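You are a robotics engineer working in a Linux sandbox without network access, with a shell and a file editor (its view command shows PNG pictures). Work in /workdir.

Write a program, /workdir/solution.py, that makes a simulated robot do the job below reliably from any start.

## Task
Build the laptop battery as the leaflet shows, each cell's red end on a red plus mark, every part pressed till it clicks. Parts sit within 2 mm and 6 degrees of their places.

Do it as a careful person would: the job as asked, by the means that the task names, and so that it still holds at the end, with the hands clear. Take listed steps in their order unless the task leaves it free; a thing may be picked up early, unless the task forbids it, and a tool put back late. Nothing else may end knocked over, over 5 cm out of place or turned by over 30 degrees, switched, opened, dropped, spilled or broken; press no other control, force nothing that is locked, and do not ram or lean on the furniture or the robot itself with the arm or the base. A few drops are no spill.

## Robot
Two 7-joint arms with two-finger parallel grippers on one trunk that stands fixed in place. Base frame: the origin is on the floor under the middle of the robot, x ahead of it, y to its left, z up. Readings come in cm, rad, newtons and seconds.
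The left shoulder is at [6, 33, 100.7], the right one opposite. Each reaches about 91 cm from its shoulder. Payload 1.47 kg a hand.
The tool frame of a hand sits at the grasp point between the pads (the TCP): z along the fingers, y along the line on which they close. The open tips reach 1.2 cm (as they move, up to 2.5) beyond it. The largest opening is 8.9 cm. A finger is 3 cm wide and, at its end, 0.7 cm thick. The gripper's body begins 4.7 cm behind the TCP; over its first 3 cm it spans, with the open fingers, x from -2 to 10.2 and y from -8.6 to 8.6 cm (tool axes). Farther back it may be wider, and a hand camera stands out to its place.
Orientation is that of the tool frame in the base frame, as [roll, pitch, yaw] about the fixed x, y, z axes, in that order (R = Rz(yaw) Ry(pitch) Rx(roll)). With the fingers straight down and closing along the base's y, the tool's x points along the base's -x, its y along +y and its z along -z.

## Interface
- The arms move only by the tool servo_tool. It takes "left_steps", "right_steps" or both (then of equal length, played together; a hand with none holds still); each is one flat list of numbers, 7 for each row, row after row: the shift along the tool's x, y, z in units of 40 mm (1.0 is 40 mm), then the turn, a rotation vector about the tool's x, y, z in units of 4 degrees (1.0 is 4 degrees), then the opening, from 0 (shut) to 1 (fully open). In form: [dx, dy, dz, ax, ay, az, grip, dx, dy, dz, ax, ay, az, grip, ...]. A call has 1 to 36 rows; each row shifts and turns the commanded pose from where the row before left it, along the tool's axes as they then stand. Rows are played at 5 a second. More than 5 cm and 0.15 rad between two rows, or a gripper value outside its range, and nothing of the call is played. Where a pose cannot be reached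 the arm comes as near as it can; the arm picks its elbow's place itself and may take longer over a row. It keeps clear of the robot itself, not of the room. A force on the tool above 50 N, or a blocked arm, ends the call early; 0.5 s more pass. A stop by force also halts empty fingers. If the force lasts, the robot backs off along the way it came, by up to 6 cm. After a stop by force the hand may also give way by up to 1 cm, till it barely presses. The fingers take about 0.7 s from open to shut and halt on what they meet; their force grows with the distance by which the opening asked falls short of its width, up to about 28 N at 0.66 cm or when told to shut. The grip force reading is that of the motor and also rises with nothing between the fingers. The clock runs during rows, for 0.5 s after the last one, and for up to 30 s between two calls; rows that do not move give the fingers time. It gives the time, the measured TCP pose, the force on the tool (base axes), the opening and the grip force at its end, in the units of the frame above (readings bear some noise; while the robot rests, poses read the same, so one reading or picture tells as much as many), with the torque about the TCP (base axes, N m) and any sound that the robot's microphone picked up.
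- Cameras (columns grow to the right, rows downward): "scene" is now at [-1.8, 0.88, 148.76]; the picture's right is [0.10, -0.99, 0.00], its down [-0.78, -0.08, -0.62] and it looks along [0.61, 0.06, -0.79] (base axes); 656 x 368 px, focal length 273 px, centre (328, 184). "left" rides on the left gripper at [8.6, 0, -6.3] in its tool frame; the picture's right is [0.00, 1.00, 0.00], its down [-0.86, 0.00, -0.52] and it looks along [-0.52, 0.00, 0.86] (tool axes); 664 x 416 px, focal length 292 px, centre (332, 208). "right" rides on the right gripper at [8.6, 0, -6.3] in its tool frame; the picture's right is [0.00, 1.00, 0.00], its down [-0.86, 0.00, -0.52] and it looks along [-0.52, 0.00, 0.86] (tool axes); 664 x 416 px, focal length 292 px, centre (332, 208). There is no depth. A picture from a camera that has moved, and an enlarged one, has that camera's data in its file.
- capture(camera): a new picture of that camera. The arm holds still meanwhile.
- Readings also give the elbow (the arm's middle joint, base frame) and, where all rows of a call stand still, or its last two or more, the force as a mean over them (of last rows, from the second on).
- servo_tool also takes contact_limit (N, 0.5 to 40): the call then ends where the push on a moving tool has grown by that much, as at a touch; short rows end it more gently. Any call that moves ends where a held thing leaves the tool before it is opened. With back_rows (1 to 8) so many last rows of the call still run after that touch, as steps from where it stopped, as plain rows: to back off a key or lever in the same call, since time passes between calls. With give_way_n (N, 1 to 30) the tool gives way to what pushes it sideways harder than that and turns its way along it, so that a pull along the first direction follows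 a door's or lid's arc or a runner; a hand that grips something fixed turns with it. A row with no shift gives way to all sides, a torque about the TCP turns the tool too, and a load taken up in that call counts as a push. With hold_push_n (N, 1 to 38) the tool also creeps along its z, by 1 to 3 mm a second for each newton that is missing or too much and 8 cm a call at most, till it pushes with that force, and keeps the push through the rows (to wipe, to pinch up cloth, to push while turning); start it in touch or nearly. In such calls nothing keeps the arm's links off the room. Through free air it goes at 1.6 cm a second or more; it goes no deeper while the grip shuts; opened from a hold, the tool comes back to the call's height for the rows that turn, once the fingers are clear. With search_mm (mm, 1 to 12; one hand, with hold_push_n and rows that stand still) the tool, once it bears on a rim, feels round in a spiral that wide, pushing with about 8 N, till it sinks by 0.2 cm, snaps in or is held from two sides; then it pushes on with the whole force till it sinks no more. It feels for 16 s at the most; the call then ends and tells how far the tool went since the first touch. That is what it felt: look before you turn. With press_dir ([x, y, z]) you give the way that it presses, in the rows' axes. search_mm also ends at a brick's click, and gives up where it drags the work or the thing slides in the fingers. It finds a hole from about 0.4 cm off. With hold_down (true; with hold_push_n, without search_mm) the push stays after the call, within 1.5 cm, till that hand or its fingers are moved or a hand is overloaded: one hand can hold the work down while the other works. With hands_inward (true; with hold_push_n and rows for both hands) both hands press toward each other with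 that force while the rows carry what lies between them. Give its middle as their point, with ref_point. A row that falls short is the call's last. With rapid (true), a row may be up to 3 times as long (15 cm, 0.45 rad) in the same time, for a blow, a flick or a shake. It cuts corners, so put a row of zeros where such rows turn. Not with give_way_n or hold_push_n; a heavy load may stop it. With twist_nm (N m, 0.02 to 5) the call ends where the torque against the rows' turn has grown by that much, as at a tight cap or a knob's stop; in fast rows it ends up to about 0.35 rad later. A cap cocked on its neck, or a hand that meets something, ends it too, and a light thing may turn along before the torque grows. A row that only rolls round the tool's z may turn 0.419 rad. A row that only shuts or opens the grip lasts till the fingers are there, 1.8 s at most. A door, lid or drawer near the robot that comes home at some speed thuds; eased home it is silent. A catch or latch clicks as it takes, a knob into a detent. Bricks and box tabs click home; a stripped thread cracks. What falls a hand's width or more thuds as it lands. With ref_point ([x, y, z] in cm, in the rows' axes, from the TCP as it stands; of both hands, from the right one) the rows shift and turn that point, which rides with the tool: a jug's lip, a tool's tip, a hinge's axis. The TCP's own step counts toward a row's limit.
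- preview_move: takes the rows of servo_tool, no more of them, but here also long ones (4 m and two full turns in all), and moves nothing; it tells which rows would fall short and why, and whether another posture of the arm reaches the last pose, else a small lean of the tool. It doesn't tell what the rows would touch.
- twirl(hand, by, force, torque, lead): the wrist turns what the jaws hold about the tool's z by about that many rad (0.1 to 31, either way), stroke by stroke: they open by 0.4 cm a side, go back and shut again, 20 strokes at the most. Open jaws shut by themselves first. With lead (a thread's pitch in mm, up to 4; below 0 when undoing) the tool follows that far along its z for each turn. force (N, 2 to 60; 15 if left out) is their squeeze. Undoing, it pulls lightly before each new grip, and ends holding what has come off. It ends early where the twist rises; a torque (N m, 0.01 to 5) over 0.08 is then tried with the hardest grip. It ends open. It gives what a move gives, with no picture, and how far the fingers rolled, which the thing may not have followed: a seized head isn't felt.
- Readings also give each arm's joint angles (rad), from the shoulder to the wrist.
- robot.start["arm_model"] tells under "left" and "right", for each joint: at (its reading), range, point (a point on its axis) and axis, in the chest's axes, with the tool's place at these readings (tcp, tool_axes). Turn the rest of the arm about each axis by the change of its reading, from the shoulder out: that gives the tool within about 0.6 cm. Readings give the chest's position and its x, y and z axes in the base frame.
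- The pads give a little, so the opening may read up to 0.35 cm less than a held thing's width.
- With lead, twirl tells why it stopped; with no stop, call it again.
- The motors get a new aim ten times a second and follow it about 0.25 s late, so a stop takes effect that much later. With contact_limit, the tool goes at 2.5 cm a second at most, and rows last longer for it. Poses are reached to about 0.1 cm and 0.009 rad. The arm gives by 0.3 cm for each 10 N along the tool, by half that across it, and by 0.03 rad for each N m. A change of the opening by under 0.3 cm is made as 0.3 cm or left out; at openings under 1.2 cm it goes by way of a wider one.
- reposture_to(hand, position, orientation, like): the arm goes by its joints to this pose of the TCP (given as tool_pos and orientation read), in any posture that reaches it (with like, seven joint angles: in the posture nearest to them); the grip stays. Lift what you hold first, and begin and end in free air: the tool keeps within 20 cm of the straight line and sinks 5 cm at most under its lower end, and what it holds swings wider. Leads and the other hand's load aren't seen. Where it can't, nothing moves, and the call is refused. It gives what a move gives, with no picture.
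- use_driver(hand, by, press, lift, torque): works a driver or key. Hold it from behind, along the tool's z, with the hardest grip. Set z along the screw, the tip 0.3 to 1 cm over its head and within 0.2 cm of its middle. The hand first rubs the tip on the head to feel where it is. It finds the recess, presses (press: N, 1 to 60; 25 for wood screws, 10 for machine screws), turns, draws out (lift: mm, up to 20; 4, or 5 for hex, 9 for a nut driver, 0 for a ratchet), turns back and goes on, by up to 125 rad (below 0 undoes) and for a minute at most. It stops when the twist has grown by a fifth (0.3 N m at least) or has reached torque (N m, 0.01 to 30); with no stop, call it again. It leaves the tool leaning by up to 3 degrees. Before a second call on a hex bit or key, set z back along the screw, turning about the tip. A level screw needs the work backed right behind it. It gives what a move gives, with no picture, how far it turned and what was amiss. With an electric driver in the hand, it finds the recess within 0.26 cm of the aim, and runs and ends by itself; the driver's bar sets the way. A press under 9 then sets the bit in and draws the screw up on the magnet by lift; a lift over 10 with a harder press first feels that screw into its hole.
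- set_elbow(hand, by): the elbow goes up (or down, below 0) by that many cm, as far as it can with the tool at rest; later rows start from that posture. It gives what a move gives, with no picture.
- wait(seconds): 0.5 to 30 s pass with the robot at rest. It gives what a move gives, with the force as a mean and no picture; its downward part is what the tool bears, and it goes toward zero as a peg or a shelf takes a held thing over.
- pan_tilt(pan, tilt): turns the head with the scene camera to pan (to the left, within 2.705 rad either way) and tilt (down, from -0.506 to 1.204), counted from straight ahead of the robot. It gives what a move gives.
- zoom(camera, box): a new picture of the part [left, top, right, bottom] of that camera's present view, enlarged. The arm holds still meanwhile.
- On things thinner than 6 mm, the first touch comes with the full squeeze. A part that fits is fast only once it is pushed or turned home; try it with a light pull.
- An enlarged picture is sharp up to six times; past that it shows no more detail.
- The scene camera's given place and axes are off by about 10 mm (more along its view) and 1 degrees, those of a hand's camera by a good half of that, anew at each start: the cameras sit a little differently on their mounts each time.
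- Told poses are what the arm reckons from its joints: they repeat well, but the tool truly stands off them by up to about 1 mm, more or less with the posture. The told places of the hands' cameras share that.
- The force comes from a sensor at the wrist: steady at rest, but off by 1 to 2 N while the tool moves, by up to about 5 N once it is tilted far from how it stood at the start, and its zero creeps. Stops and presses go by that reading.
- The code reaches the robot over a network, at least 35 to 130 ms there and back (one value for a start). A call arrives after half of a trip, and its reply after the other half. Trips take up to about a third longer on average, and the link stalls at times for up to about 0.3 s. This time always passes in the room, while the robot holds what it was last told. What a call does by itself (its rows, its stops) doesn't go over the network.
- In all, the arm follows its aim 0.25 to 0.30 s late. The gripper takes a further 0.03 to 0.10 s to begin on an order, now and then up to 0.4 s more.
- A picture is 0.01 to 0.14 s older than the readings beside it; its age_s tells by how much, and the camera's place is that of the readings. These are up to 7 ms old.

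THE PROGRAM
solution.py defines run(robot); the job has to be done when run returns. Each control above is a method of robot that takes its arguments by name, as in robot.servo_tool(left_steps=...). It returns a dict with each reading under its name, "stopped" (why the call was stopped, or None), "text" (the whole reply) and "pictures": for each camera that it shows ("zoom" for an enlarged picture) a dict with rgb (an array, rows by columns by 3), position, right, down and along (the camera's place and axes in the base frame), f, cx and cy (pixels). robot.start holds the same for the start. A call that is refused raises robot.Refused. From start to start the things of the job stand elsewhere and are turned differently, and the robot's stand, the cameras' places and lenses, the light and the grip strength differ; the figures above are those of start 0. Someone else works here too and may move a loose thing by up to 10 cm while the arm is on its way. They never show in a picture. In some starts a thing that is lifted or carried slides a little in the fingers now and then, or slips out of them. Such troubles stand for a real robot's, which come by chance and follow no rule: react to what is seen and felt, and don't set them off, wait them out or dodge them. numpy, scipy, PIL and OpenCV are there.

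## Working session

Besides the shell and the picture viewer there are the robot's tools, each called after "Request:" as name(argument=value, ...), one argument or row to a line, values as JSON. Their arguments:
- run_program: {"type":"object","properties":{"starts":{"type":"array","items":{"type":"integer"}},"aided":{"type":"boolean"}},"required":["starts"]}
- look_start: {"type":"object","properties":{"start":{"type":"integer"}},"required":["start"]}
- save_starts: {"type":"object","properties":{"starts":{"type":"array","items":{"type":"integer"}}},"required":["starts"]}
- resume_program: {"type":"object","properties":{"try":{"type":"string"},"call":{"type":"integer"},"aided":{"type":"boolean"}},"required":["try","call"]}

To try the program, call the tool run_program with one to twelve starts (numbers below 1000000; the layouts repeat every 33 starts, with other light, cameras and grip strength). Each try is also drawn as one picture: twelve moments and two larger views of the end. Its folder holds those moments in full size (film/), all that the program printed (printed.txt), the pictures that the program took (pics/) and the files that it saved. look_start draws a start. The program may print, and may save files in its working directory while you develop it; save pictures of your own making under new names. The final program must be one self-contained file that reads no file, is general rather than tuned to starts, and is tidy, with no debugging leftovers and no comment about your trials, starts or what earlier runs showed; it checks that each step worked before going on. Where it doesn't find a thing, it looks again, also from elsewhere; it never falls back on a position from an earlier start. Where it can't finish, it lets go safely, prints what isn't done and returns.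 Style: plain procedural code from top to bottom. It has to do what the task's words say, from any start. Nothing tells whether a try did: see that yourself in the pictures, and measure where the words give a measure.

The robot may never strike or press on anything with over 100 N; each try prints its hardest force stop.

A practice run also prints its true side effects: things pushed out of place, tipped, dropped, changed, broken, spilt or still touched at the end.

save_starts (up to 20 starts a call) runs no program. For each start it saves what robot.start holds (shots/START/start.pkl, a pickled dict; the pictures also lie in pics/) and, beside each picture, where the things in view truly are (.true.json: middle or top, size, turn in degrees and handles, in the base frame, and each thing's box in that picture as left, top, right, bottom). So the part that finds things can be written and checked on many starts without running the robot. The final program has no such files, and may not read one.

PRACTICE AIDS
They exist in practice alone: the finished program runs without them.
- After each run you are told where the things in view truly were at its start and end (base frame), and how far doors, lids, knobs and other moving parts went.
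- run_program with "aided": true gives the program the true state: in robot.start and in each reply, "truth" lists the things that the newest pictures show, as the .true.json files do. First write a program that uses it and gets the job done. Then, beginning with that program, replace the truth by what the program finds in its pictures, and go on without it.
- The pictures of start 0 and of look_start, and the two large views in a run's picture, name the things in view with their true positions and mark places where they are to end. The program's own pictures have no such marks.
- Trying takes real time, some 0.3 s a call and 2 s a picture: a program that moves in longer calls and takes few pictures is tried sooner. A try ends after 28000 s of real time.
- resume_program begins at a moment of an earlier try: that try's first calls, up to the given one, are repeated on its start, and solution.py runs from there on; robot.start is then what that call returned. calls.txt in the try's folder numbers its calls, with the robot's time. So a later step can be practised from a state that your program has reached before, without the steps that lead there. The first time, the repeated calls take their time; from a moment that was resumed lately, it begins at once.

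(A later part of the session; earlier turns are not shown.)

Request:
run_program(
  starts=[1,2,3,4,9,10,11,12],
  aided=true,
)

```text
start 1: the program ran to its end; ended at 2198 s after 1770 calls; force stops 0; side effects: none; picture: runs/017_start1/film.png
truly, at the start (base frame, cm): control board middle [52.0, 4.0, 75.9], turned -90.0 degrees; yellow contact block middle [55.8, -27.7, 75.6], turned -109.0 degrees; battery cell middle [58.4, 33.0, 75.7], turned -9.0 degrees; battery cell middle [45.8, 2.5, 75.7], turned 104.0 degrees; battery cell middle [48.0, 16.3, 75.7], turned 162.0 degrees; battery cell middle [45.7, -14.3, 75.7], turned -32.0 degrees; battery cell middle [50.0, 28.7, 75.7], turned 68.0 degrees; battery cell middle [70.0, -16.7, 75.7], turned -78.0 degrees; battery lid middle [71.7, 2.0, 75.9], turned -90.0 degrees; grey battery foot middle [70.4, 22.5, 75.3], turned 113.0 degrees; grey battery foot middle [65.6, -12.3, 75.3], turned -54.0 degrees; battery work board middle [59.5, 2.0, 74.7], turned -90.0 degrees; battery shell middle [61.5, 2.0, 75.6], turned -90.0 degrees
truly, at the end (base frame, cm): battery lid middle [61.7, 2.1, 77.1], turned -90.0 degrees; grey battery foot middle [61.7, -6.5, 77.8], turned 90.0 degrees; grey battery foot middle [61.7, 10.7, 77.8], turned -90.0 degrees
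9, 0.01] yaw -0 tilt 180/0 off [-0.04, -0.04, -0.04]
[1766]   feel True over seat [0.03, 0.1, -0.01] [1.0, -0.5, 0.4]
[1788]   press SILENT [[-3.0, -2.0, 34.0], [-4.0, -1.0, 36.0], [-4.0, -2.0, 37.0]]
[1793]  insert in
[1799]   feel True over seat [0.04, 0.02, -0.03] [0.8, -0.9, 0.2]
[1820]   press SILENT [[-4.0, -2.0, 33.0], [-4.0, -1.0, 35.0], [-5.0, -2.0, 36.0]]
[1839] SURVEY False fo 
[1854] examine right foot [61.5, -6.4, 77.8] v194 ERR [0.01, -0.1, 0.08] yaw 0 tilt 180/0 sh 0.80
[1865]   feel True over seat [0.01, 0.02, -0.05] [0.8, -0.9, 0.1]
[1885]   press SILENT [[-3.0, -2.0, 34.0], [-4.0, -2.0, 35.0], [-5.0, -2.0, 36.0]]
[1904] SURVEY False fo 
[1920] examine right foot [61.5, -6.4, 77.8] v202 ERR [0.03, -0.06, 0.09] yaw -0 tilt 180/0 sh 0.80
[1920]  plan right w1.6 gap0.6 lean0 roll0 tip[-0.0, -0.0, -0.12]
[1934]  pick ok sh 0.85 shift [-0.03, -0.03, 0.0] open 1.6 None
[1936]  held v203 [-0.0, -0.05, -0.01] [0.0, 0.4, 0.0] sh 0.84/0.89 ERR [-0.07, -0.06, 0.01] yaw 0 tilt 180/1 off [-0.05, -0.03, -0.09]
[1942]   feel True over seat [0.04, 0.09, -0.04] [1.0, -0.9, 0.8]
[1964]   press SILENT [[-4.0, -2.0, 34.0], [-4.0, -1.0, 36.0], [-3.0, -1.0, 36.0]]
[1968]  insert in
[1974]   feel True over seat [-0.0, 0.0, -0.05] [0.6, -1.0, 0.6]
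[1996]   press SILENT [[-4.0, -2.0, 36.0], [-3.0, -1.0, 36.0], [-4.0, -2.0, 37.0]]
[2015] SURVEY False fo 
[2031] examine right foot [61.6, -6.4, 77.8] v212 ERR [-0.06, -0.04, 0.03] yaw -0 tilt 180/5 sh 0.81
[2041]   feel True over seat [0.01, 0.05, -0.06] [0.7, -1.2, 0.4]
[2062]   press SILENT [[-5.0, -2.0, 35.0], [-4.0, -2.0, 36.0], [-4.0, -1.0, 37.0]]
[2081] SURVEY False fo 
[2097] examine right foot [61.5, -6.3, 77.8] v220 ERR [-0.05, -0.06, 0.09] yaw 0 tilt 180/0 sh 0.81
[2097]  plan right w1.6 gap0.6 lean0 roll0 tip[0.0, -0.0, -0.12]
[2113]  pick ok sh 0.85 shift [-0.02, 0.01, 0.0] open 1.6 None
[2114]  held v221 [-0.02, -0.03, -0.07] [-0.0, 0.4, -0.0] sh 0.73/0.77 ERR [-0.05, -0.05, 0.05] yaw -0 tilt 180/0 off [-0.03, 0.01, -0.09]
[2120]   feel True over seat [-0.01, 0.08, 0.13] [1.3, -0.4, 0.0]
[2144]   press SILENT [[-4.0, -2.0, 35.0], [-4.0, -2.0, 36.0], [-5.0, -1.0, 38.0]]
[2149]  insert in
[2156]   feel True over seat [0.05, 0.04, -0.05] [0.7, -1.1, 0.9]
[2177]   press SILENT [[-4.0, -2.0, 33.0], [-4.0, -1.0, 35.0], [-5.0, -2.0, 36.0]]
[2196] SURVEY False fo 
Not done: foot
real 3882 s, cpu 146 {'reposture_to': [262.0, 818.0], 'servo_tool': [1267.0, 2693.0], 'capture': [100.0, 95.0], 'zoom': [141.0, 135.0]}

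start 2: the program ran to its end; ended at 899 s after 636 calls; force stops 0; side effects: none; picture: runs/017_start2/film.png
truly, at the start (base frame, cm): control board middle [52.0, -1.0, 75.9], turned -90.0 degrees; yellow contact block middle [48.3, -5.0, 75.6], turned -17.0 degrees; battery cell middle [49.2, 13.5, 75.7], turned -178.0 degrees; battery cell middle [67.4, -32.3, 75.7], turned 86.0 degrees; battery cell middle [67.7, 11.5, 75.7], turned 18.0 degrees; battery cell middle [43.3, -14.0, 75.7], turned -142.0 degrees; battery cell middle [49.7, 23.6, 75.7], turned 61.0 degrees; battery cell middle [53.4, -22.4, 75.7], turned 103.0 degrees; battery lid middle [71.7, -3.0, 75.9], turned -90.0 degrees; grey battery foot middle [65.7, 30.4, 75.3], turned 95.0 degrees; grey battery foot middle [50.7, -11.6, 75.3], turned 179.0 degrees; battery work board middle [59.5, -3.0, 74.7], turned -90.0 degrees; battery shell middle [61.5, -3.0, 75.6], turned -90.0 degrees
truly, at the end (base frame, cm): yellow contact block middle [61.5, -13.5, 75.9], turned -90.0 degrees; battery lid middle [61.5, -3.0, 77.1], turned -90.0 degrees; grey battery foot middle [61.5, -11.6, 77.8], turned 90.0 degrees; grey battery foot middle [61.5, 5.6, 77.8], turned 90.0 degrees
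2, -0.68] [-7.6, -6.8, 8.2] None
[ 672]   round end [0.03, 0.2, 0.34] [-7.6, -6.8, 8.2]
[ 675]  insert in
[ 680]   feel True over seat [0.56, 0.86, 0.34] [-0.1, 0.3, 0.6]
[ 686]   press clicked [[0.0, 1.0, 6.0], [1.0, -1.0, 6.0], [1.0, -0.0, 6.0]]
[ 700]  check v69 True [-0.04, -0.03, 0.25] [0.0, -0.1, -0.9] sh 0.72 ERR [-0.03, -0.16, 0.16] yaw 0 tilt 27/0
[ 700] == step 8 lid call 487
[ 715] examine right lid [71.8, -3.0, 75.4] v73 ERR [0.04, 0.01, -0.02] yaw -0 tilt 0/1 sh 0.90
[ 715]  plan right w2.0 gap0.6 lean7 roll-1 tip[-0.02, 0.0, 0.96]
[ 732]  pick ok sh 0.87 shift [-0.01, 0.07, 0.01] open 2.02 None
[ 734]  held v74 [0.03, -0.02, -0.08] [-0.1, 0.3, 0.2] sh 0.96/0.98 ERR [0.02, 0.13, -0.05] yaw 0 tilt 0/0 off [0.02, 0.02, -0.06]
[ 741]   feel True over seat [0.03, 0.06, 0.17] [-0.9, 0.4, 0.8]
[ 753]   press clicked [[-3.0, -1.0, 20.0], [-4.0, -1.0, 22.0], [-4.0, -1.0, 22.0]]
[ 757]  insert in
[ 767]  check v76 True [0.01, -0.05, 0.13] [0.3, -0.2, 0.0] sh 0.83 ERR [-0.02, -0.02, 0.06] yaw 0 tilt 0/0
[ 767] == step 9 foot call 536
[ 779] examine right foot [50.7, -11.6, 75.3] v81 ERR [0.04, 0.01, 0.03] yaw 0 tilt 0/0 sh 0.94
[ 779]  plan right w1.6 gap0.6 lean0 roll0 tip[0.0, -0.0, -0.12]
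[ 794]  pick ok sh 0.93 shift [-0.01, 0.04, 0.0] open 1.51 None
[ 798]  held v82 [-0.07, 0.03, 0.03] [-0.0, -0.5, -0.0] sh 0.94/0.95 ERR [0.06, 0.05, -0.09] yaw 0 tilt 0/1 off [0.03, 0.04, -0.03]
[ 804]   feel True over seat [0.03, 0.04, 0.09] [-0.4, -0.5, 0.5]
[ 814]   press clicked [[-3.0, -2.0, 15.0], [-2.0, -2.0, 15.0], [-3.0, -3.0, 16.0]]
[ 817]  insert in
[ 828]  check v84 True [0.0, -0.08, 0.13] [0.1, 0.0, -0.0] sh 0.92 ERR [-0.05, -0.02, 0.11] yaw -0 tilt 0/0
[ 828] == step 10 foot call 584
[ 844] examine left foot [65.7, 30.3, 75.3] v89 ERR [-0.02, -0.1, -0.04] yaw 0 tilt 0/0 sh 0.90
[ 844]  plan left w1.6 gap0.6 lean0 roll0 tip[0.0, 0.0, -0.12]
[ 860]  pick ok sh 0.94 shift [0.02, 0.06, 0.0] open 1.55 None
[ 863]  held v90 [0.07, 0.06, 0.14] [0.0, -0.6, 0.0] sh 0.91/0.94 ERR [0.06, -0.19, -0.05] yaw -0 tilt 0/1 off [0.06, -0.16, -0.02]
[ 869]   feel True over seat [0.03, -0.02, 0.13] [-0.1, -0.4, 1.3]
[ 880]   press clicked [[-3.0, 2.0, 17.0], [-3.0, 2.0, 18.0], [-2.0, 2.0, 18.0]]
[ 884]  insert in
[ 896]  check v92 True [-0.02, -0.05, -0.08] [0.4, 0.9, 0.6] sh 0.87 ERR [-0.05, -0.08, -0.07] yaw 1 tilt 0/1
The battery is built.
real 1416 s, cpu 61 {'reposture_to': [113.0, 414.0], 'servo_tool': [415.0, 835.0], 'capture': [22.0, 25.0], 'zoom': [86.0, 82.0]}

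start 3: the program ran to its end; ended at 937 s after 653 calls; force stops 0; side effects: none; picture: runs/017_start3/film.png
truly, at the start (base frame, cm): control board middle [52.0, -1.0, 75.9], turned -90.0 degrees; yellow contact block middle [44.0, -17.7, 75.6], turned 138.0 degrees; battery cell middle [74.6, 16.3, 75.7], turned -121.0 degrees; battery cell middle [51.0, -26.6, 75.7], turned 113.0 degrees; battery cell middle [73.4, 23.6, 75.7], turned 23.0 degrees; battery cell middle [57.7, -31.2, 75.7], turned 94.0 degrees; battery cell middle [57.0, 30.5, 75.7], turned -120.0 degrees; battery cell middle [43.7, -3.3, 75.7], turned 142.0 degrees; battery lid middle [71.7, -3.0, 75.9], turned -90.0 degrees; grey battery foot middle [51.3, 23.3, 75.3], turned 101.0 degrees; grey battery foot middle [45.5, -21.6, 75.3], turned -167.0 degrees; battery work board middle [59.5, -3.0, 74.7], turned -90.0 degrees; battery shell middle [61.5, -3.0, 75.6], turned -90.0 degrees
truly, at the end (base frame, cm): yellow contact block middle [61.5, -13.5, 75.9], turned -91.0 degrees; battery lid middle [61.5, -3.0, 77.1], turned -90.0 degrees; grey battery foot middle [61.5, -11.6, 77.8], turned 90.0 degrees; grey battery foot middle [61.5, 5.6, 77.8], turned -90.0 degrees
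right lid [61.3, -3.0, 75.7] v62 FAILED sh 0.82
[ 677] SURVEY False fo li fo 
[ 692] examine right lid [71.8, -2.9, 75.4] v69 ERR [-0.03, 0.07, -0.01] yaw 0 tilt 0/1 sh 0.88
[ 692]  plan right w2.0 gap0.6 lean7 roll-1 tip[-0.02, 0.0, 0.96]
[ 710]  pick ok sh 0.93 shift [-0.02, 0.04, 0.01] open 2.0 None
[ 712]  held v70 [-0.08, -0.03, -0.03] [-0.2, 0.0, 0.2] sh 0.95/0.98 ERR [0.02, 0.02, 0.04] yaw 0 tilt 1/0 off [-0.06, 0.06, -0.05]
[ 718]   feel True over seat [0.04, 0.02, 0.2] [0.2, 0.4, 0.2]
[ 731]   press clicked [[-3.0, -1.0, 21.0], [-4.0, -1.0, 22.0], [-3.0, -1.0, 22.0]]
[ 735]  insert in
[ 746]  check v72 True [0.02, -0.05, 0.09] [0.7, 0.1, 0.0] sh 0.87 ERR [-0.11, 0.02, 0.06] yaw 0 tilt 0/1
[ 746] == step 9 foot call 511
[ 758] examine right foot [45.4, -21.5, 75.3] v77 ERR [-0.06, 0.05, 0.01] yaw 0 tilt 0/0 sh 0.91
[ 758]  plan right w1.6 gap0.6 lean0 roll0 tip[0.0, 0.0, -0.12]
[ 774]  pick FAILED sh 0.53 shift [-0.41, -0.1, 0.0] open 2.8 None
[ 779] examine right foot [45.4, -21.5, 75.3] v79 FAILED sh 0.79
[ 797] SURVEY False fo fo 
[ 812] examine right foot [46.1, -14.7, 75.3] v87 ERR [-0.07, 0.05, 0.01] yaw 0 tilt 0/0 sh 0.93
[ 812]  plan right w1.6 gap0.6 lean0 roll0 tip[0.0, -0.0, -0.12]
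[ 828]  pick ok sh 0.92 shift [0.03, 0.01, 0.0] open 1.57 None
[ 831]  held v88 [0.05, 0.09, -0.0] [0.0, -0.3, 0.0] sh 0.98/0.98 ERR [-0.06, -0.01, -0.08] yaw -0 tilt 1/0 off [-0.09, 0.06, -0.02]
[ 837]   feel True over seat [0.01, -0.01, 0.01] [0.0, -0.4, 0.2]
[ 848]   press clicked [[-2.0, -1.0, 16.0], [-2.0, -2.0, 18.0], [-4.0, -2.0, 18.0]]
[ 852]  insert in
[ 864]  check v90 True [-0.0, -0.04, -0.02] [0.5, -0.1, 0.1] sh 0.87 ERR [-0.1, 0.05, -0.0] yaw 0 tilt 0/0
[ 864] == step 10 foot call 602
[ 880] examine left foot [51.4, 23.4, 75.3] v95 ERR [0.09, 0.06, -0.08] yaw 1 tilt 0/0 sh 0.90
[ 880]  plan left w1.6 gap0.6 lean0 roll0 tip[-0.0, -0.0, -0.12]
[ 896]  pick ok sh 0.92 shift [0.02, 0.01, 0.0] open 1.52 None
[ 900]  held v96 [-0.06, 0.12, 0.02] [0.0, -0.4, 0.0] sh 0.98/0.98 ERR [0.08, 0.09, -0.18] yaw -0 tilt 1/0 off [0.12, 0.06, 0.02]
[ 906]   feel True over seat [0.03, -0.01, 0.15] [0.6, -0.2, 0.8]
[ 917]   press clicked [[-3.0, 2.0, 15.0], [-2.0, 2.0, 16.0], [-2.0, 3.0, 16.0]]
[ 922]  insert in
[ 933]  check v98 True [-0.01, -0.06, -0.05] [0.6, 0.8, 0.5] sh 0.87 ERR [0.0, 0.05, -0.05] yaw 0 tilt 0/1
The battery is built.
real 1529 s, cpu 63 {'reposture_to': [117.0, 462.0], 'servo_tool': [422.0, 891.0], 'capture': [27.0, 27.0], 'zoom': [87.0, 87.0]}

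start 4: the program ran to its end; ended at 864 s after 611 calls; force stops 0; side effects: none; picture: runs/017_start4/film.png
truly, at the start (base frame, cm): control board middle [42.0, 4.0, 75.9], turned -90.0 degrees; yellow contact block middle [58.3, -26.0, 75.6], turned 132.0 degrees; battery cell middle [63.4, 24.5, 75.7], turned -102.0 degrees; battery cell middle [34.8, -11.3, 75.7], turned 89.0 degrees; battery cell middle [55.9, 17.1, 75.7], turned 144.0 degrees; battery cell middle [53.3, -16.4, 75.7], turned -142.0 degrees; battery cell middle [40.2, 16.2, 75.7], turned -113.0 degrees; battery cell middle [63.8, -24.0, 75.7], turned 92.0 degrees; battery lid middle [61.7, 2.0, 75.9], turned -90.0 degrees; grey battery foot middle [49.2, 34.7, 75.3], turned 61.0 degrees; grey battery foot middle [65.0, -17.4, 75.3], turned -159.0 degrees; battery work board middle [49.5, 2.0, 74.7], turned -90.0 degrees; battery shell middle [51.5, 2.0, 75.6], turned -90.0 degrees
truly, at the end (base frame, cm): yellow contact block middle [51.5, -8.5, 75.9], turned -90.0 degrees; battery lid middle [51.5, 2.0, 77.1], turned -90.0 degrees; grey battery foot middle [51.5, 10.6, 77.8], turned 90.0 degrees; grey battery foot middle [51.5, -6.6, 77.8], turned -90.0 degrees; battery work board middle [49.5, 2.0, 74.7], turned -90.0 degrees; battery shell middle [51.5, 2.0, 75.6], turned -90.0 degrees
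0.07, 0.02, 0.04]
[ 646]   feel True over seat [0.02, 0.06, 0.45] [0.1, 1.2, 0.6]
[ 650]  insert in
[ 656]   feel True over seat [0.07, -0.0, 0.53] [0.4, 0.3, 0.5]
[ 662]   press clicked [[-0.0, 0.0, 5.0], [-0.0, -1.0, 5.0], [-0.0, 0.0, 6.0]]
[ 674]  check v69 True [-0.01, -0.01, 0.26] [0.0, 0.2, -0.1] sh 0.74 ERR [0.05, -0.07, 0.14] yaw -0 tilt 5/0
[ 674] == step 8 lid call 470
[ 687] examine left lid [61.8, 1.9, 75.4] v73 ERR [-0.05, -0.07, -0.11] yaw 0 tilt 0/2 sh 0.88
[ 687]  plan left w2.0 gap0.6 lean2 roll2 tip[-0.0, 0.0, 0.76]
[ 701]  pick ok sh 0.86 shift [-0.02, -0.04, 0.01] open 2.0 None
[ 703]  held v74 [0.01, -0.04, 0.04] [0.2, -0.5, 0.1] sh 0.98/1.00 ERR [-0.03, -0.16, -0.0] yaw 0 tilt 2/0 off [-0.08, -0.05, -0.06]
[ 709]   feel True over seat [0.05, -0.02, 0.22] [0.5, -0.2, 0.4]
[ 721]   press clicked [[-4.0, 3.0, 20.0], [-2.0, 2.0, 21.0], [-5.0, 3.0, 24.0]]
[ 725]  insert in
[ 737]  check v76 True [-0.06, -0.03, 0.03] [0.5, -0.1, -0.0] sh 0.84 ERR [-0.13, 0.0, -0.01] yaw -0 tilt 0/1
[ 737] == step 9 foot call 518
[ 752] examine left foot [49.2, 34.7, 75.3] v81 ERR [-0.07, -0.06, -0.11] yaw -1 tilt 0/0 sh 0.93
[ 752]  plan left w1.6 gap0.6 lean0 roll-0 tip[-0.0, -0.0, -0.12]
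[ 767]  pick ok sh 0.89 shift [-0.0, 0.03, 0.0] open 1.52 None
[ 770]  held v82 [-0.0, 0.09, 0.06] [0.0, -0.2, -0.0] sh 0.98/0.99 ERR [-0.07, -0.08, -0.13] yaw -0 tilt 1/0 off [-0.08, 0.01, 0.02]
[ 776]   feel True over seat [0.06, -0.01, 0.0] [-0.3, 0.3, 0.1]
[ 783]   press clicked [[-2.0, 2.0, 14.0], [-3.0, 2.0, 16.0], [-4.0, 1.0, 17.0]]
[ 787]  insert in
[ 797]  check v84 True [-0.03, -0.06, -0.09] [0.7, 0.2, 0.2] sh 0.84 ERR [-0.15, -0.03, -0.08] yaw 0 tilt 0/1
[ 797] == step 10 foot call 563
[ 813] examine right foot [64.9, -17.4, 75.3] v89 ERR [0.06, -0.05, -0.03] yaw -0 tilt 0/0 sh 0.88
[ 813]  plan right w1.6 gap0.6 lean0 roll0 tip[0.0, 0.0, -0.12]
[ 828]  pick ok sh 0.88 shift [-0.03, -0.01, 0.0] open 1.52 None
[ 830]  held v90 [-0.04, -0.09, 0.04] [0.0, -0.3, 0.0] sh 0.99/0.99 ERR [0.05, -0.01, -0.08] yaw -0 tilt 0/1 off [0.09, -0.02, 0.01]
[ 836]   feel True over seat [-0.0, 0.03, 0.08] [0.7, 1.2, 0.2]
[ 845]   press clicked [[-3.0, -2.0, 15.0], [-3.0, -2.0, 17.0], [-4.0, -3.0, 18.0]]
[ 848]  insert in
[ 860]  check v92 True [-0.01, -0.05, -0.03] [0.3, 0.0, -0.1] sh 0.89 ERR [0.01, -0.07, -0.05] yaw -0 tilt 0/0
The battery is built.
real 1377 s, cpu 60 {'reposture_to': [112.0, 436.0], 'servo_tool': [391.0, 780.0], 'capture': [22.0, 22.0], 'zoom': [86.0, 81.0]}

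start 9: the program ran to its end; ended at 866 s after 637 calls; force stops 0; side effects: none; picture: runs/017_start9/film.png
truly, at the start (base frame, cm): control board middle [42.0, 14.0, 75.9], turned -90.0 degrees; yellow contact block middle [47.5, -7.1, 75.6], turned -86.0 degrees; battery cell middle [40.5, 23.9, 75.7], turned -167.0 degrees; battery cell middle [58.3, -16.7, 75.7], turned 104.0 degrees; battery cell middle [62.3, 39.8, 75.7], turned -168.0 degrees; battery cell middle [63.0, -8.7, 75.7], turned -28.0 degrees; battery cell middle [38.1, 33.9, 75.7], turned 21.0 degrees; battery cell middle [42.8, -14.6, 75.7], turned -54.0 degrees; battery lid middle [62.0, 9.2, 75.9], turned 88.0 degrees; grey battery foot middle [43.0, 44.8, 75.3], turned 70.0 degrees; grey battery foot middle [37.1, 0.9, 75.3], turned -68.0 degrees; battery work board middle [49.5, 12.0, 74.7], turned -90.0 degrees; battery shell middle [51.5, 12.0, 75.6], turned -90.0 degrees
truly, at the end (base frame, cm): yellow contact block middle [51.5, 1.5, 75.9], turned -92.0 degrees; battery lid middle [51.5, 12.0, 77.1], turned -90.0 degrees; grey battery foot middle [51.4, 20.7, 77.8], turned 90.0 degrees; grey battery foot middle [51.4, 3.5, 77.9], turned -90.0 degrees; battery work board middle [49.5, 12.0, 74.7], turned -90.0 degrees; battery shell middle [51.5, 12.0, 75.6], turned -90.0 degrees
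.0 gap0.6 lean5 roll5 tip[0.0, 0.0, 0.76]
[ 632]  pick ok sh 0.75 shift [-0.01, 0.03, 0.01] open 2.05 None
[ 637]  held v65 [0.13, 0.04, -0.01] [3.1, -0.3, 0.0] sh 0.89/0.97 ERR [-0.01, -0.05, 0.06] yaw -0 tilt 5/3 off [-0.05, -0.08, -0.04]
[ 643]   feel True over seat [0.05, 0.0, 0.2] [0.5, 0.1, 1.0]
[ 652]   press clicked [[-4.0, 2.0, 19.0], [-4.0, 1.0, 21.0], [-6.0, 2.0, 24.0]]
[ 655]  insert in
[ 667]  check v67 True [-0.06, -0.06, 0.05] [1.1, -0.1, -0.1] sh 0.85 ERR [-0.11, -0.07, 0.02] yaw -0 tilt 0/1
[ 667] == step 9 foot call 487
[ 682] examine left foot [43.0, 44.8, 75.3] v72 ERR [-0.04, -0.01, -0.14] yaw -0 tilt 0/0 sh 0.89
[ 682]  plan left w1.6 gap0.6 lean0 roll0 tip[-0.0, 0.0, -0.12]
[ 696]  pick ok sh 0.89 shift [-0.01, -0.01, 0.0] open 1.55 None
[ 699]  held v73 [0.02, 0.09, 0.02] [0.0, 0.0, 0.0] sh 0.87/0.89 ERR [-0.02, -0.1, -0.15] yaw -0 tilt 0/0 off [-0.09, 0.04, -0.05]
[ 706]   feel True over seat [-0.0, 0.01, -0.06] [0.3, 0.2, 0.6]
[ 713]   press clicked [[-3.0, 1.0, 15.0], [-4.0, 2.0, 17.0], [-5.0, 1.0, 18.0]]
[ 714]    HEARD pop
[ 716]  insert in
[ 726]  check v75 True [-0.09, -0.12, -0.03] [0.4, 0.1, -0.0] sh 0.84 ERR [-0.05, -0.04, -0.01] yaw -0 tilt 0/0
[ 726] == step 10 foot call 532
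[ 734] examine left foot [29.4, 36.4, 74.5] v77 FAILED sh 0.84
[ 752] SURVEY False fo 
[ 767] examine left foot [37.1, 0.9, 75.3] v85 ERR [-0.06, -0.02, -0.14] yaw 0 tilt 0/0 sh 0.87
[ 767]  plan left w1.6 gap0.6 lean0 roll0 tip[0.0, 0.0, -0.12]
[ 782]  pick ok sh 0.85 shift [-0.04, 0.0, 0.0] open 1.55 None
[ 783]    STOPPED stopped (left hand): the held thing left the tool; the commanded pose is now the measured one
[ 787]  insert LOST
[ 803] SURVEY False fo 
[ 818] examine left foot [40.5, 0.9, 75.3] v94 ERR [-0.03, -0.08, -0.14] yaw -0 tilt 0/0 sh 0.89
[ 818]  plan left w1.6 gap0.6 lean0 roll0 tip[-0.0, -0.0, -0.12]
[ 832]  pick ok sh 0.86 shift [-0.04, 0.0, 0.0] open 1.55 None
[ 834]  held v95 [0.07, -0.08, 0.03] [0.0, -0.4, 0.0] sh 0.95/0.95 ERR [-0.04, 0.01, -0.15] yaw -0 tilt 0/0 off [-0.08, -0.11, -0.07]
[ 840]   feel True over seat [0.02, 0.01, -0.07] [0.4, -0.2, 0.5]
[ 847]   press clicked [[-2.0, 1.0, 15.0], [-2.0, 2.0, 16.0], [-4.0, 3.0, 19.0]]
[ 848]    HEARD pop
[ 850]  insert in
[ 862]  check v97 True [-0.03, -0.13, 0.12] [0.2, 0.1, -0.1] sh 0.86 ERR [-0.08, -0.1, 0.05] yaw -0 tilt 0/0
The battery is built.
real 1455 s, cpu 61 {'reposture_to': [120.0, 469.0], 'servo_tool': [404.0, 820.0], 'capture': [26.0, 24.0], 'zoom': [87.0, 81.0]}

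start 10: the program ran to its end; ended at 778 s after 586 calls; force stops 0; side effects: none; picture: runs/017_start10/film.png
truly, at the start (base frame, cm): control board middle [52.0, 9.0, 75.9], turned -90.0 degrees; yellow contact block middle [44.4, -4.3, 75.6], turned -89.0 degrees; battery cell middle [54.5, 28.4, 75.7], turned -34.0 degrees; battery cell middle [48.1, 5.9, 75.7], turned -76.0 degrees; battery cell middle [72.9, 23.3, 75.7], turned -127.0 degrees; battery cell middle [66.8, -22.4, 75.7], turned 48.0 degrees; battery cell middle [68.1, 37.2, 75.7], turned -166.0 degrees; battery cell middle [70.7, -14.7, 75.7], turned 38.0 degrees; battery lid middle [72.5, 2.5, 75.9], turned -99.0 degrees; grey battery foot middle [47.7, 28.4, 75.3], turned 174.0 degrees; grey battery foot middle [53.1, -20.2, 75.3], turned 175.0 degrees; battery work board middle [59.5, 7.0, 74.7], turned -90.0 degrees; battery shell middle [61.5, 7.0, 75.6], turned -90.0 degrees
truly, at the end (base frame, cm): yellow contact block middle [61.5, -3.5, 75.9], turned -90.0 degrees; battery lid middle [61.5, 7.0, 77.1], turned -90.0 degrees; grey battery foot middle [61.5, 15.6, 77.8], turned 90.0 degrees; grey battery foot middle [61.5, -1.6, 77.8], turned 90.0 degrees; battery work board middle [59.5, 7.0, 74.7], turned -90.0 degrees; battery shell middle [61.5, 7.0, 75.6], turned -90.0 degrees
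, -0.03]
[ 564]   feel True over seat [0.04, -0.0, 0.67] [0.2, -0.1, -0.3]
[ 567]  insert in
[ 573]   feel True over seat [0.04, 0.02, 0.53] [0.2, -0.3, 0.1]
[ 579]   press clicked [[-1.0, -0.0, 5.0], [-1.0, -0.0, 6.0], [-1.0, -0.0, 5.0]]
[ 591]  check v60 True [-0.07, 0.01, 0.21] [0.0, 0.3, 0.1] sh 0.71 ERR [-0.05, 0.02, 0.04] yaw 0 tilt 3/0
[ 591] == step 8 lid call 443
[ 607] examine left lid [72.4, 2.3, 75.4] v64 ERR [-0.05, -0.17, -0.06] yaw -0 tilt 0/1 sh 0.88
[ 607]  plan left w2.0 gap0.6 lean7 roll-1 tip[-1.78, 0.0, 0.96]
[ 621]  pick ok sh 0.95 shift [0.02, 0.06, 0.01] open 2.01 None
[ 624]  held v65 [-0.05, -0.03, 0.03] [-1.8, -0.2, -0.1] sh 0.86/0.99 ERR [-0.05, -0.12, -0.05] yaw -0 tilt 1/2 off [0.02, -0.14, 0.0]
[ 629]   feel True over seat [0.09, 0.01, 0.21] [-0.3, 0.4, 0.2]
[ 640]   press clicked [[-5.0, 2.0, 21.0], [-3.0, 2.0, 21.0], [-5.0, 2.0, 22.0]]
[ 643]  insert in
[ 655]  check v67 True [-0.02, -0.05, 0.07] [1.0, -0.1, -0.0] sh 0.86 ERR [-0.11, -0.14, -0.01] yaw -0 tilt 0/1
[ 655] == step 9 foot call 491
[ 670] examine left foot [47.7, 28.3, 75.2] v72 ERR [-0.04, -0.14, -0.09] yaw -1 tilt 0/0 sh 0.94
[ 670]  plan left w1.6 gap0.6 lean0 roll0 tip[-0.0, -0.0, -0.12]
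[ 684]  pick ok sh 0.93 shift [0.01, -0.02, 0.0] open 1.55 None
[ 687]  held v73 [0.11, -0.0, 0.14] [0.0, -0.2, 0.0] sh 0.97/0.97 ERR [-0.04, -0.18, -0.09] yaw 0 tilt 1/1 off [-0.0, -0.16, 0.02]
[ 692]   feel True over seat [-0.01, -0.02, 0.09] [-0.5, 0.4, 0.3]
[ 700]   press clicked [[-3.0, 1.0, 14.0], [-4.0, 1.0, 16.0], [-3.0, 2.0, 16.0]]
[ 703]  insert in
[ 714]  check v75 True [-0.06, -0.11, -0.03] [0.1, -0.1, 0.0] sh 0.88 ERR [-0.05, -0.1, -0.06] yaw -0 tilt 0/0
[ 714] == step 10 foot call 537
[ 729] examine right foot [53.1, -20.3, 75.2] v80 ERR [0.03, 0.03, -0.05] yaw 0 tilt 0/0 sh 0.91
[ 729]  plan right w1.6 gap0.6 lean0 roll0 tip[-0.0, -0.0, -0.12]
[ 744]  pick ok sh 0.93 shift [-0.01, -0.0, 0.0] open 1.55 None
[ 747]  held v81 [-0.09, -0.01, 0.05] [0.0, -0.7, 0.0] sh 0.97/0.97 ERR [0.03, -0.06, -0.11] yaw 0 tilt 1/1 off [-0.02, 0.04, -0.03]
[ 752]   feel True over seat [-0.02, 0.03, 0.08] [-0.8, 0.0, 0.3]
[ 761]   press clicked [[-3.0, -1.0, 14.0], [-4.0, -2.0, 16.0], [-4.0, -2.0, 17.0]]
[ 764]  insert in
[ 774]  check v83 True [0.01, -0.06, -0.05] [0.2, 0.1, -0.4] sh 0.87 ERR [-0.02, -0.07, -0.12] yaw -0 tilt 0/0
The battery is built.
real 1235 s, cpu 52 {'reposture_to': [102.0, 365.0], 'servo_tool': [385.0, 728.0], 'capture': [16.0, 14.0], 'zoom': [83.0, 73.0]}

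start 11: the program ran to its end; ended at 837 s after 585 calls; force stops 0; side effects: none; picture: runs/017_start11/film.png
truly, at the start (base frame, cm): control board middle [47.0, -6.0, 75.9], turned -90.0 degrees; yellow contact block middle [58.5, -36.0, 75.6], turned 11.0 degrees; battery cell middle [43.6, 13.6, 75.7], turned 5.0 degrees; battery cell middle [64.0, -34.1, 75.7], turned -87.0 degrees; battery cell middle [70.7, 10.2, 75.7], turned 117.0 degrees; battery cell middle [44.1, -31.9, 75.7], turned -9.0 degrees; battery cell middle [57.0, 25.3, 75.7], turned 13.0 degrees; battery cell middle [58.4, -26.4, 75.7], turned -105.0 degrees; battery lid middle [66.7, -8.0, 75.9], turned -90.0 degrees; grey battery foot middle [45.1, 20.2, 75.3], turned 53.0 degrees; grey battery foot middle [53.2, -35.6, 75.3], turned -70.0 degrees; battery work board middle [54.5, -8.0, 74.7], turned -90.0 degrees; battery shell middle [56.5, -8.0, 75.6], turned -90.0 degrees; purple cloth middle [77.5, 46.1, 75.4], its own corners [[65.7, 51.2, 75.2], [68.0, 40.2, 74.1], [82.6, 36.2, 74.1], [86.4, 57.1, 74.1]], 34% lying open
truly, at the end (base frame, cm): yellow contact block middle [56.5, -18.5, 75.9], turned -90.0 degrees; battery lid middle [56.5, -8.0, 77.1], turned -90.0 degrees; grey battery foot middle [56.5, 0.6, 77.8], turned 90.0 degrees; grey battery foot middle [56.5, -16.6, 77.8], turned -90.0 degrees; battery work board middle [54.5, -8.0, 74.7], turned -90.0 degrees; battery shell middle [56.5, -8.0, 75.6], turned -90.0 degrees
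-0.01]
[ 606]   feel True over seat [0.03, -0.05, 0.59] [0.4, -0.7, -1.0]
[ 610]  insert in
[ 615]   feel True over seat [0.02, 0.03, 0.52] [-0.4, 0.0, 0.5]
[ 621]   press clicked [[-0.0, 2.0, 7.0], [0.0, 1.0, 6.0], [0.0, 0.0, 6.0]]
[ 635]  check v60 True [0.02, -0.02, 0.22] [0.0, -0.0, 0.1] sh 0.72 ERR [0.01, 0.04, 0.15] yaw -0 tilt 19/0
[ 635] == step 8 lid call 442
[ 652] examine right lid [66.7, -8.0, 75.4] v64 ERR [0.04, -0.14, 0.02] yaw -0 tilt 0/1 sh 0.91
[ 652]  plan right w2.0 gap0.6 lean1 roll-1 tip[0.0, -0.0, 0.76]
[ 670]  pick ok sh 0.95 shift [0.0, -0.01, -0.0] open 2.0 None
[ 672]  held v65 [-0.02, 0.01, -0.02] [-0.2, -0.3, -0.1] sh 0.95/0.99 ERR [0.04, -0.13, -0.07] yaw -0 tilt 1/0 off [0.01, -0.02, 0.0]
[ 678]   feel True over seat [0.07, 0.05, 0.19] [0.3, -0.4, 0.9]
[ 689]   press clicked [[-2.0, -2.0, 19.0], [-3.0, -2.0, 21.0], [-5.0, -2.0, 23.0]]
[ 693]  insert in
[ 703]  check v67 True [0.01, -0.02, 0.02] [1.3, -0.1, -0.0] sh 0.84 ERR [-0.01, -0.16, -0.04] yaw -0 tilt 0/1
[ 703] == step 9 foot call 489
[ 720] examine left foot [45.1, 20.3, 75.3] v72 ERR [0.05, 0.07, -0.0] yaw -1 tilt 0/0 sh 0.92
[ 720]  plan left w1.6 gap0.6 lean0 roll0 tip[-0.0, 0.0, -0.12]
[ 735]  pick ok sh 0.91 shift [0.0, -0.01, 0.0] open 1.52 None
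[ 738]  held v73 [-0.02, 0.04, 0.08] [0.0, -0.6, 0.0] sh 0.95/0.97 ERR [0.03, 0.04, 0.01] yaw -0 tilt 0/1 off [-0.04, 0.04, -0.02]
[ 744]   feel True over seat [0.01, -0.02, 0.06] [-0.5, -0.1, 0.7]
[ 753]   press clicked [[-4.0, 2.0, 15.0], [-3.0, 2.0, 16.0], [-5.0, 2.0, 18.0]]
[ 757]  insert in
[ 768]  check v75 True [-0.03, -0.07, -0.02] [0.3, 0.1, -0.1] sh 0.89 ERR [-0.01, 0.08, 0.01] yaw -0 tilt 0/0
[ 768] == step 10 foot call 537
[ 784] examine right foot [53.2, -35.7, 75.3] v80 ERR [-0.02, -0.11, -0.04] yaw -0 tilt 0/0 sh 0.92
[ 784]  plan right w1.6 gap0.6 lean0 roll0 tip[-0.0, -0.0, -0.12]
[ 800]  pick ok sh 0.93 shift [0.01, -0.03, 0.0] open 1.56 None
[ 803]  held v81 [0.02, -0.04, -0.04] [-0.0, -0.5, -0.0] sh 0.92/0.93 ERR [-0.01, -0.16, -0.15] yaw 0 tilt 0/0 off [-0.04, -0.03, -0.04]
[ 810]   feel True over seat [-0.01, 0.01, -0.01] [0.4, -0.4, 0.7]
[ 819]   press clicked [[-4.0, -2.0, 15.0], [-4.0, -2.0, 17.0], [-3.0, -1.0, 16.0]]
[ 822]  insert in
[ 833]  check v83 True [-0.01, -0.05, -0.08] [0.3, -0.1, -0.1] sh 0.88 ERR [-0.04, -0.14, -0.09] yaw -0 tilt 0/0
The battery is built.
real 1323 s, cpu 51 {'reposture_to': [104.0, 380.0], 'servo_tool': [382.0, 793.0], 'capture': [16.0, 16.0], 'zoom': [83.0, 83.0]}

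start 12: the program ran to its end; ended at 939 s after 615 calls; force stops 0; side effects: none; picture: runs/017_start12/film.png
truly, at the start (base frame, cm): control board middle [42.0, 4.0, 75.9], turned -90.0 degrees; yellow contact block middle [38.6, -12.1, 75.6], turned -4.0 degrees; battery cell middle [35.9, 22.3, 75.7], turned 17.0 degrees; battery cell middle [36.5, -20.9, 75.7], turned -95.0 degrees; battery cell middle [43.5, 31.0, 75.7], turned -109.0 degrees; battery cell middle [62.2, -23.3, 75.7], turned 112.0 degrees; battery cell middle [41.1, 14.3, 75.7], turned 155.0 degrees; battery cell middle [61.1, -14.5, 75.7], turned -110.0 degrees; battery lid middle [61.7, 2.0, 75.9], turned -90.0 degrees; grey battery foot middle [42.4, 24.6, 75.3], turned 175.0 degrees; grey battery foot middle [47.3, -27.8, 75.3], turned -113.0 degrees; battery shell middle [51.5, 2.0, 75.6], turned -90.0 degrees; battery work board middle [49.5, 2.0, 74.7], turned -90.0 degrees; purple cloth middle [72.5, 56.1, 75.4], its own corners [[60.7, 61.1, 75.2], [63.0, 50.2, 74.1], [77.6, 46.2, 74.1], [81.4, 67.1, 74.1]], 34% lying open
truly, at the end (base frame, cm): yellow contact block middle [51.5, -8.5, 75.9], turned -90.0 degrees; battery lid middle [51.5, 2.0, 77.1], turned -90.0 degrees; grey battery foot middle [51.4, 10.6, 77.8], turned -90.0 degrees; grey battery foot middle [51.5, -6.6, 77.8], turned -90.0 degrees; battery work board middle [49.5, 2.0, 74.7], turned -90.0 degrees; battery shell middle [51.5, 2.0, 75.6], turned -90.0 degrees
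0.07, 0.02, 0.58] [0.9, -0.9, 0.0]
[ 716]   press clicked [[0.0, 0.0, 6.0], [-0.0, 0.0, 6.0], [-0.0, 0.0, 6.0]]
[ 728]  check v69 True [-0.04, -0.04, 0.15] [0.0, 0.1, -0.1] sh 0.69 ERR [-0.0, -0.09, 0.13] yaw -0 tilt 0/0
[ 728] == step 8 lid call 479
[ 741] examine left lid [61.8, 1.9, 75.5] v73 ERR [-0.0, 0.1, -0.05] yaw 0 tilt 0/1 sh 0.82
[ 741]  plan left w2.0 gap0.6 lean1 roll1 tip[0.0, -0.0, 0.91]
[ 755]  pick ok sh 0.86 shift [0.03, -0.02, 0.01] open 2.01 None
[ 758]  held v74 [-0.04, 0.07, 0.14] [0.1, -0.2, 0.2] sh 0.97/0.99 ERR [0.05, 0.03, 0.03] yaw 0 tilt 1/0 off [0.01, 0.09, -0.0]
[ 763]   feel True over seat [0.04, -0.0, 0.65] [-0.7, 0.1, 1.1]
[ 780]   round ['ouch: [0.0, 0.04, -0.51]'] tool-aim [0.02, 0.03, -0.54] [3.9, -0.8, 9.3] None
[ 780]   round end [0.02, 0.03, 0.11] [3.9, -0.8, 9.3]
[ 787]   press clicked [[0.0, 1.0, 19.0], [-0.0, 2.0, 20.0], [-1.0, 2.0, 22.0]]
[ 791]  insert in
[ 803]  check v76 True [0.01, -0.06, 0.1] [0.0, -0.0, 0.2] sh 0.84 ERR [-0.08, 0.08, 0.08] yaw 0 tilt 0/0
[ 803] == step 9 foot call 521
[ 819] examine left foot [42.3, 26.9, 75.4] v81 ERR [-0.0, 0.06, -0.01] yaw -0 tilt 0/0 sh 0.91
[ 819]  plan left w1.6 gap0.6 lean0 roll0 tip[-0.5, -0.0, -0.12]
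[ 836]  pick ok sh 0.91 shift [0.02, -0.01, 0.0] open 1.55 None
[ 839]  held v82 [0.04, 0.05, 0.02] [0.0, 0.1, 0.0] sh 0.78/0.85 ERR [0.03, 0.03, -0.14] yaw -0 tilt 1/0 off [-0.02, 0.05, -0.03]
[ 845]   feel True over seat [0.02, -0.04, 0.0] [-1.0, 0.1, 1.0]
[ 854]   press clicked [[-4.0, 2.0, 16.0], [-3.0, 2.0, 17.0], [-4.0, 1.0, 18.0]]
[ 858]  insert in
[ 869]  check v84 True [-0.07, -0.11, 0.04] [0.2, 0.0, 0.0] sh 0.86 ERR [-0.03, 0.06, 0.08] yaw 0 tilt 0/0
[ 869] == step 10 foot call 567
[ 885] examine right foot [47.3, -27.8, 75.4] v89 ERR [0.02, -0.02, 0.04] yaw -0 tilt 0/0 sh 0.93
[ 885]  plan right w1.6 gap0.6 lean0 roll0 tip[0.0, -0.0, -0.12]
[ 901]  pick ok sh 0.93 shift [-0.01, -0.02, 0.0] open 1.52 None
[ 904]  held v90 [-0.02, 0.02, -0.03] [-0.0, 0.1, -0.0] sh 0.91/0.91 ERR [0.01, -0.16, -0.05] yaw -0 tilt 0/0 off [-0.02, -0.04, -0.01]
[ 910]   feel True over seat [0.03, 0.02, -0.03] [0.5, -0.4, 0.1]
[ 918]   press clicked [[-3.0, -3.0, 15.0], [-2.0, -2.0, 16.0], [-3.0, -2.0, 17.0]]
[ 923]  insert in
[ 935]  check v92 True [-0.01, -0.04, 0.01] [0.3, 0.0, -0.5] sh 0.86 ERR [-0.0, -0.03, 0.09] yaw -0 tilt 0/0
The battery is built.
real 1455 s, cpu 63 {'reposture_to': [112.0, 422.0], 'servo_tool': [395.0, 859.0], 'capture': [22.0, 22.0], 'zoom': [86.0, 89.0]}
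```

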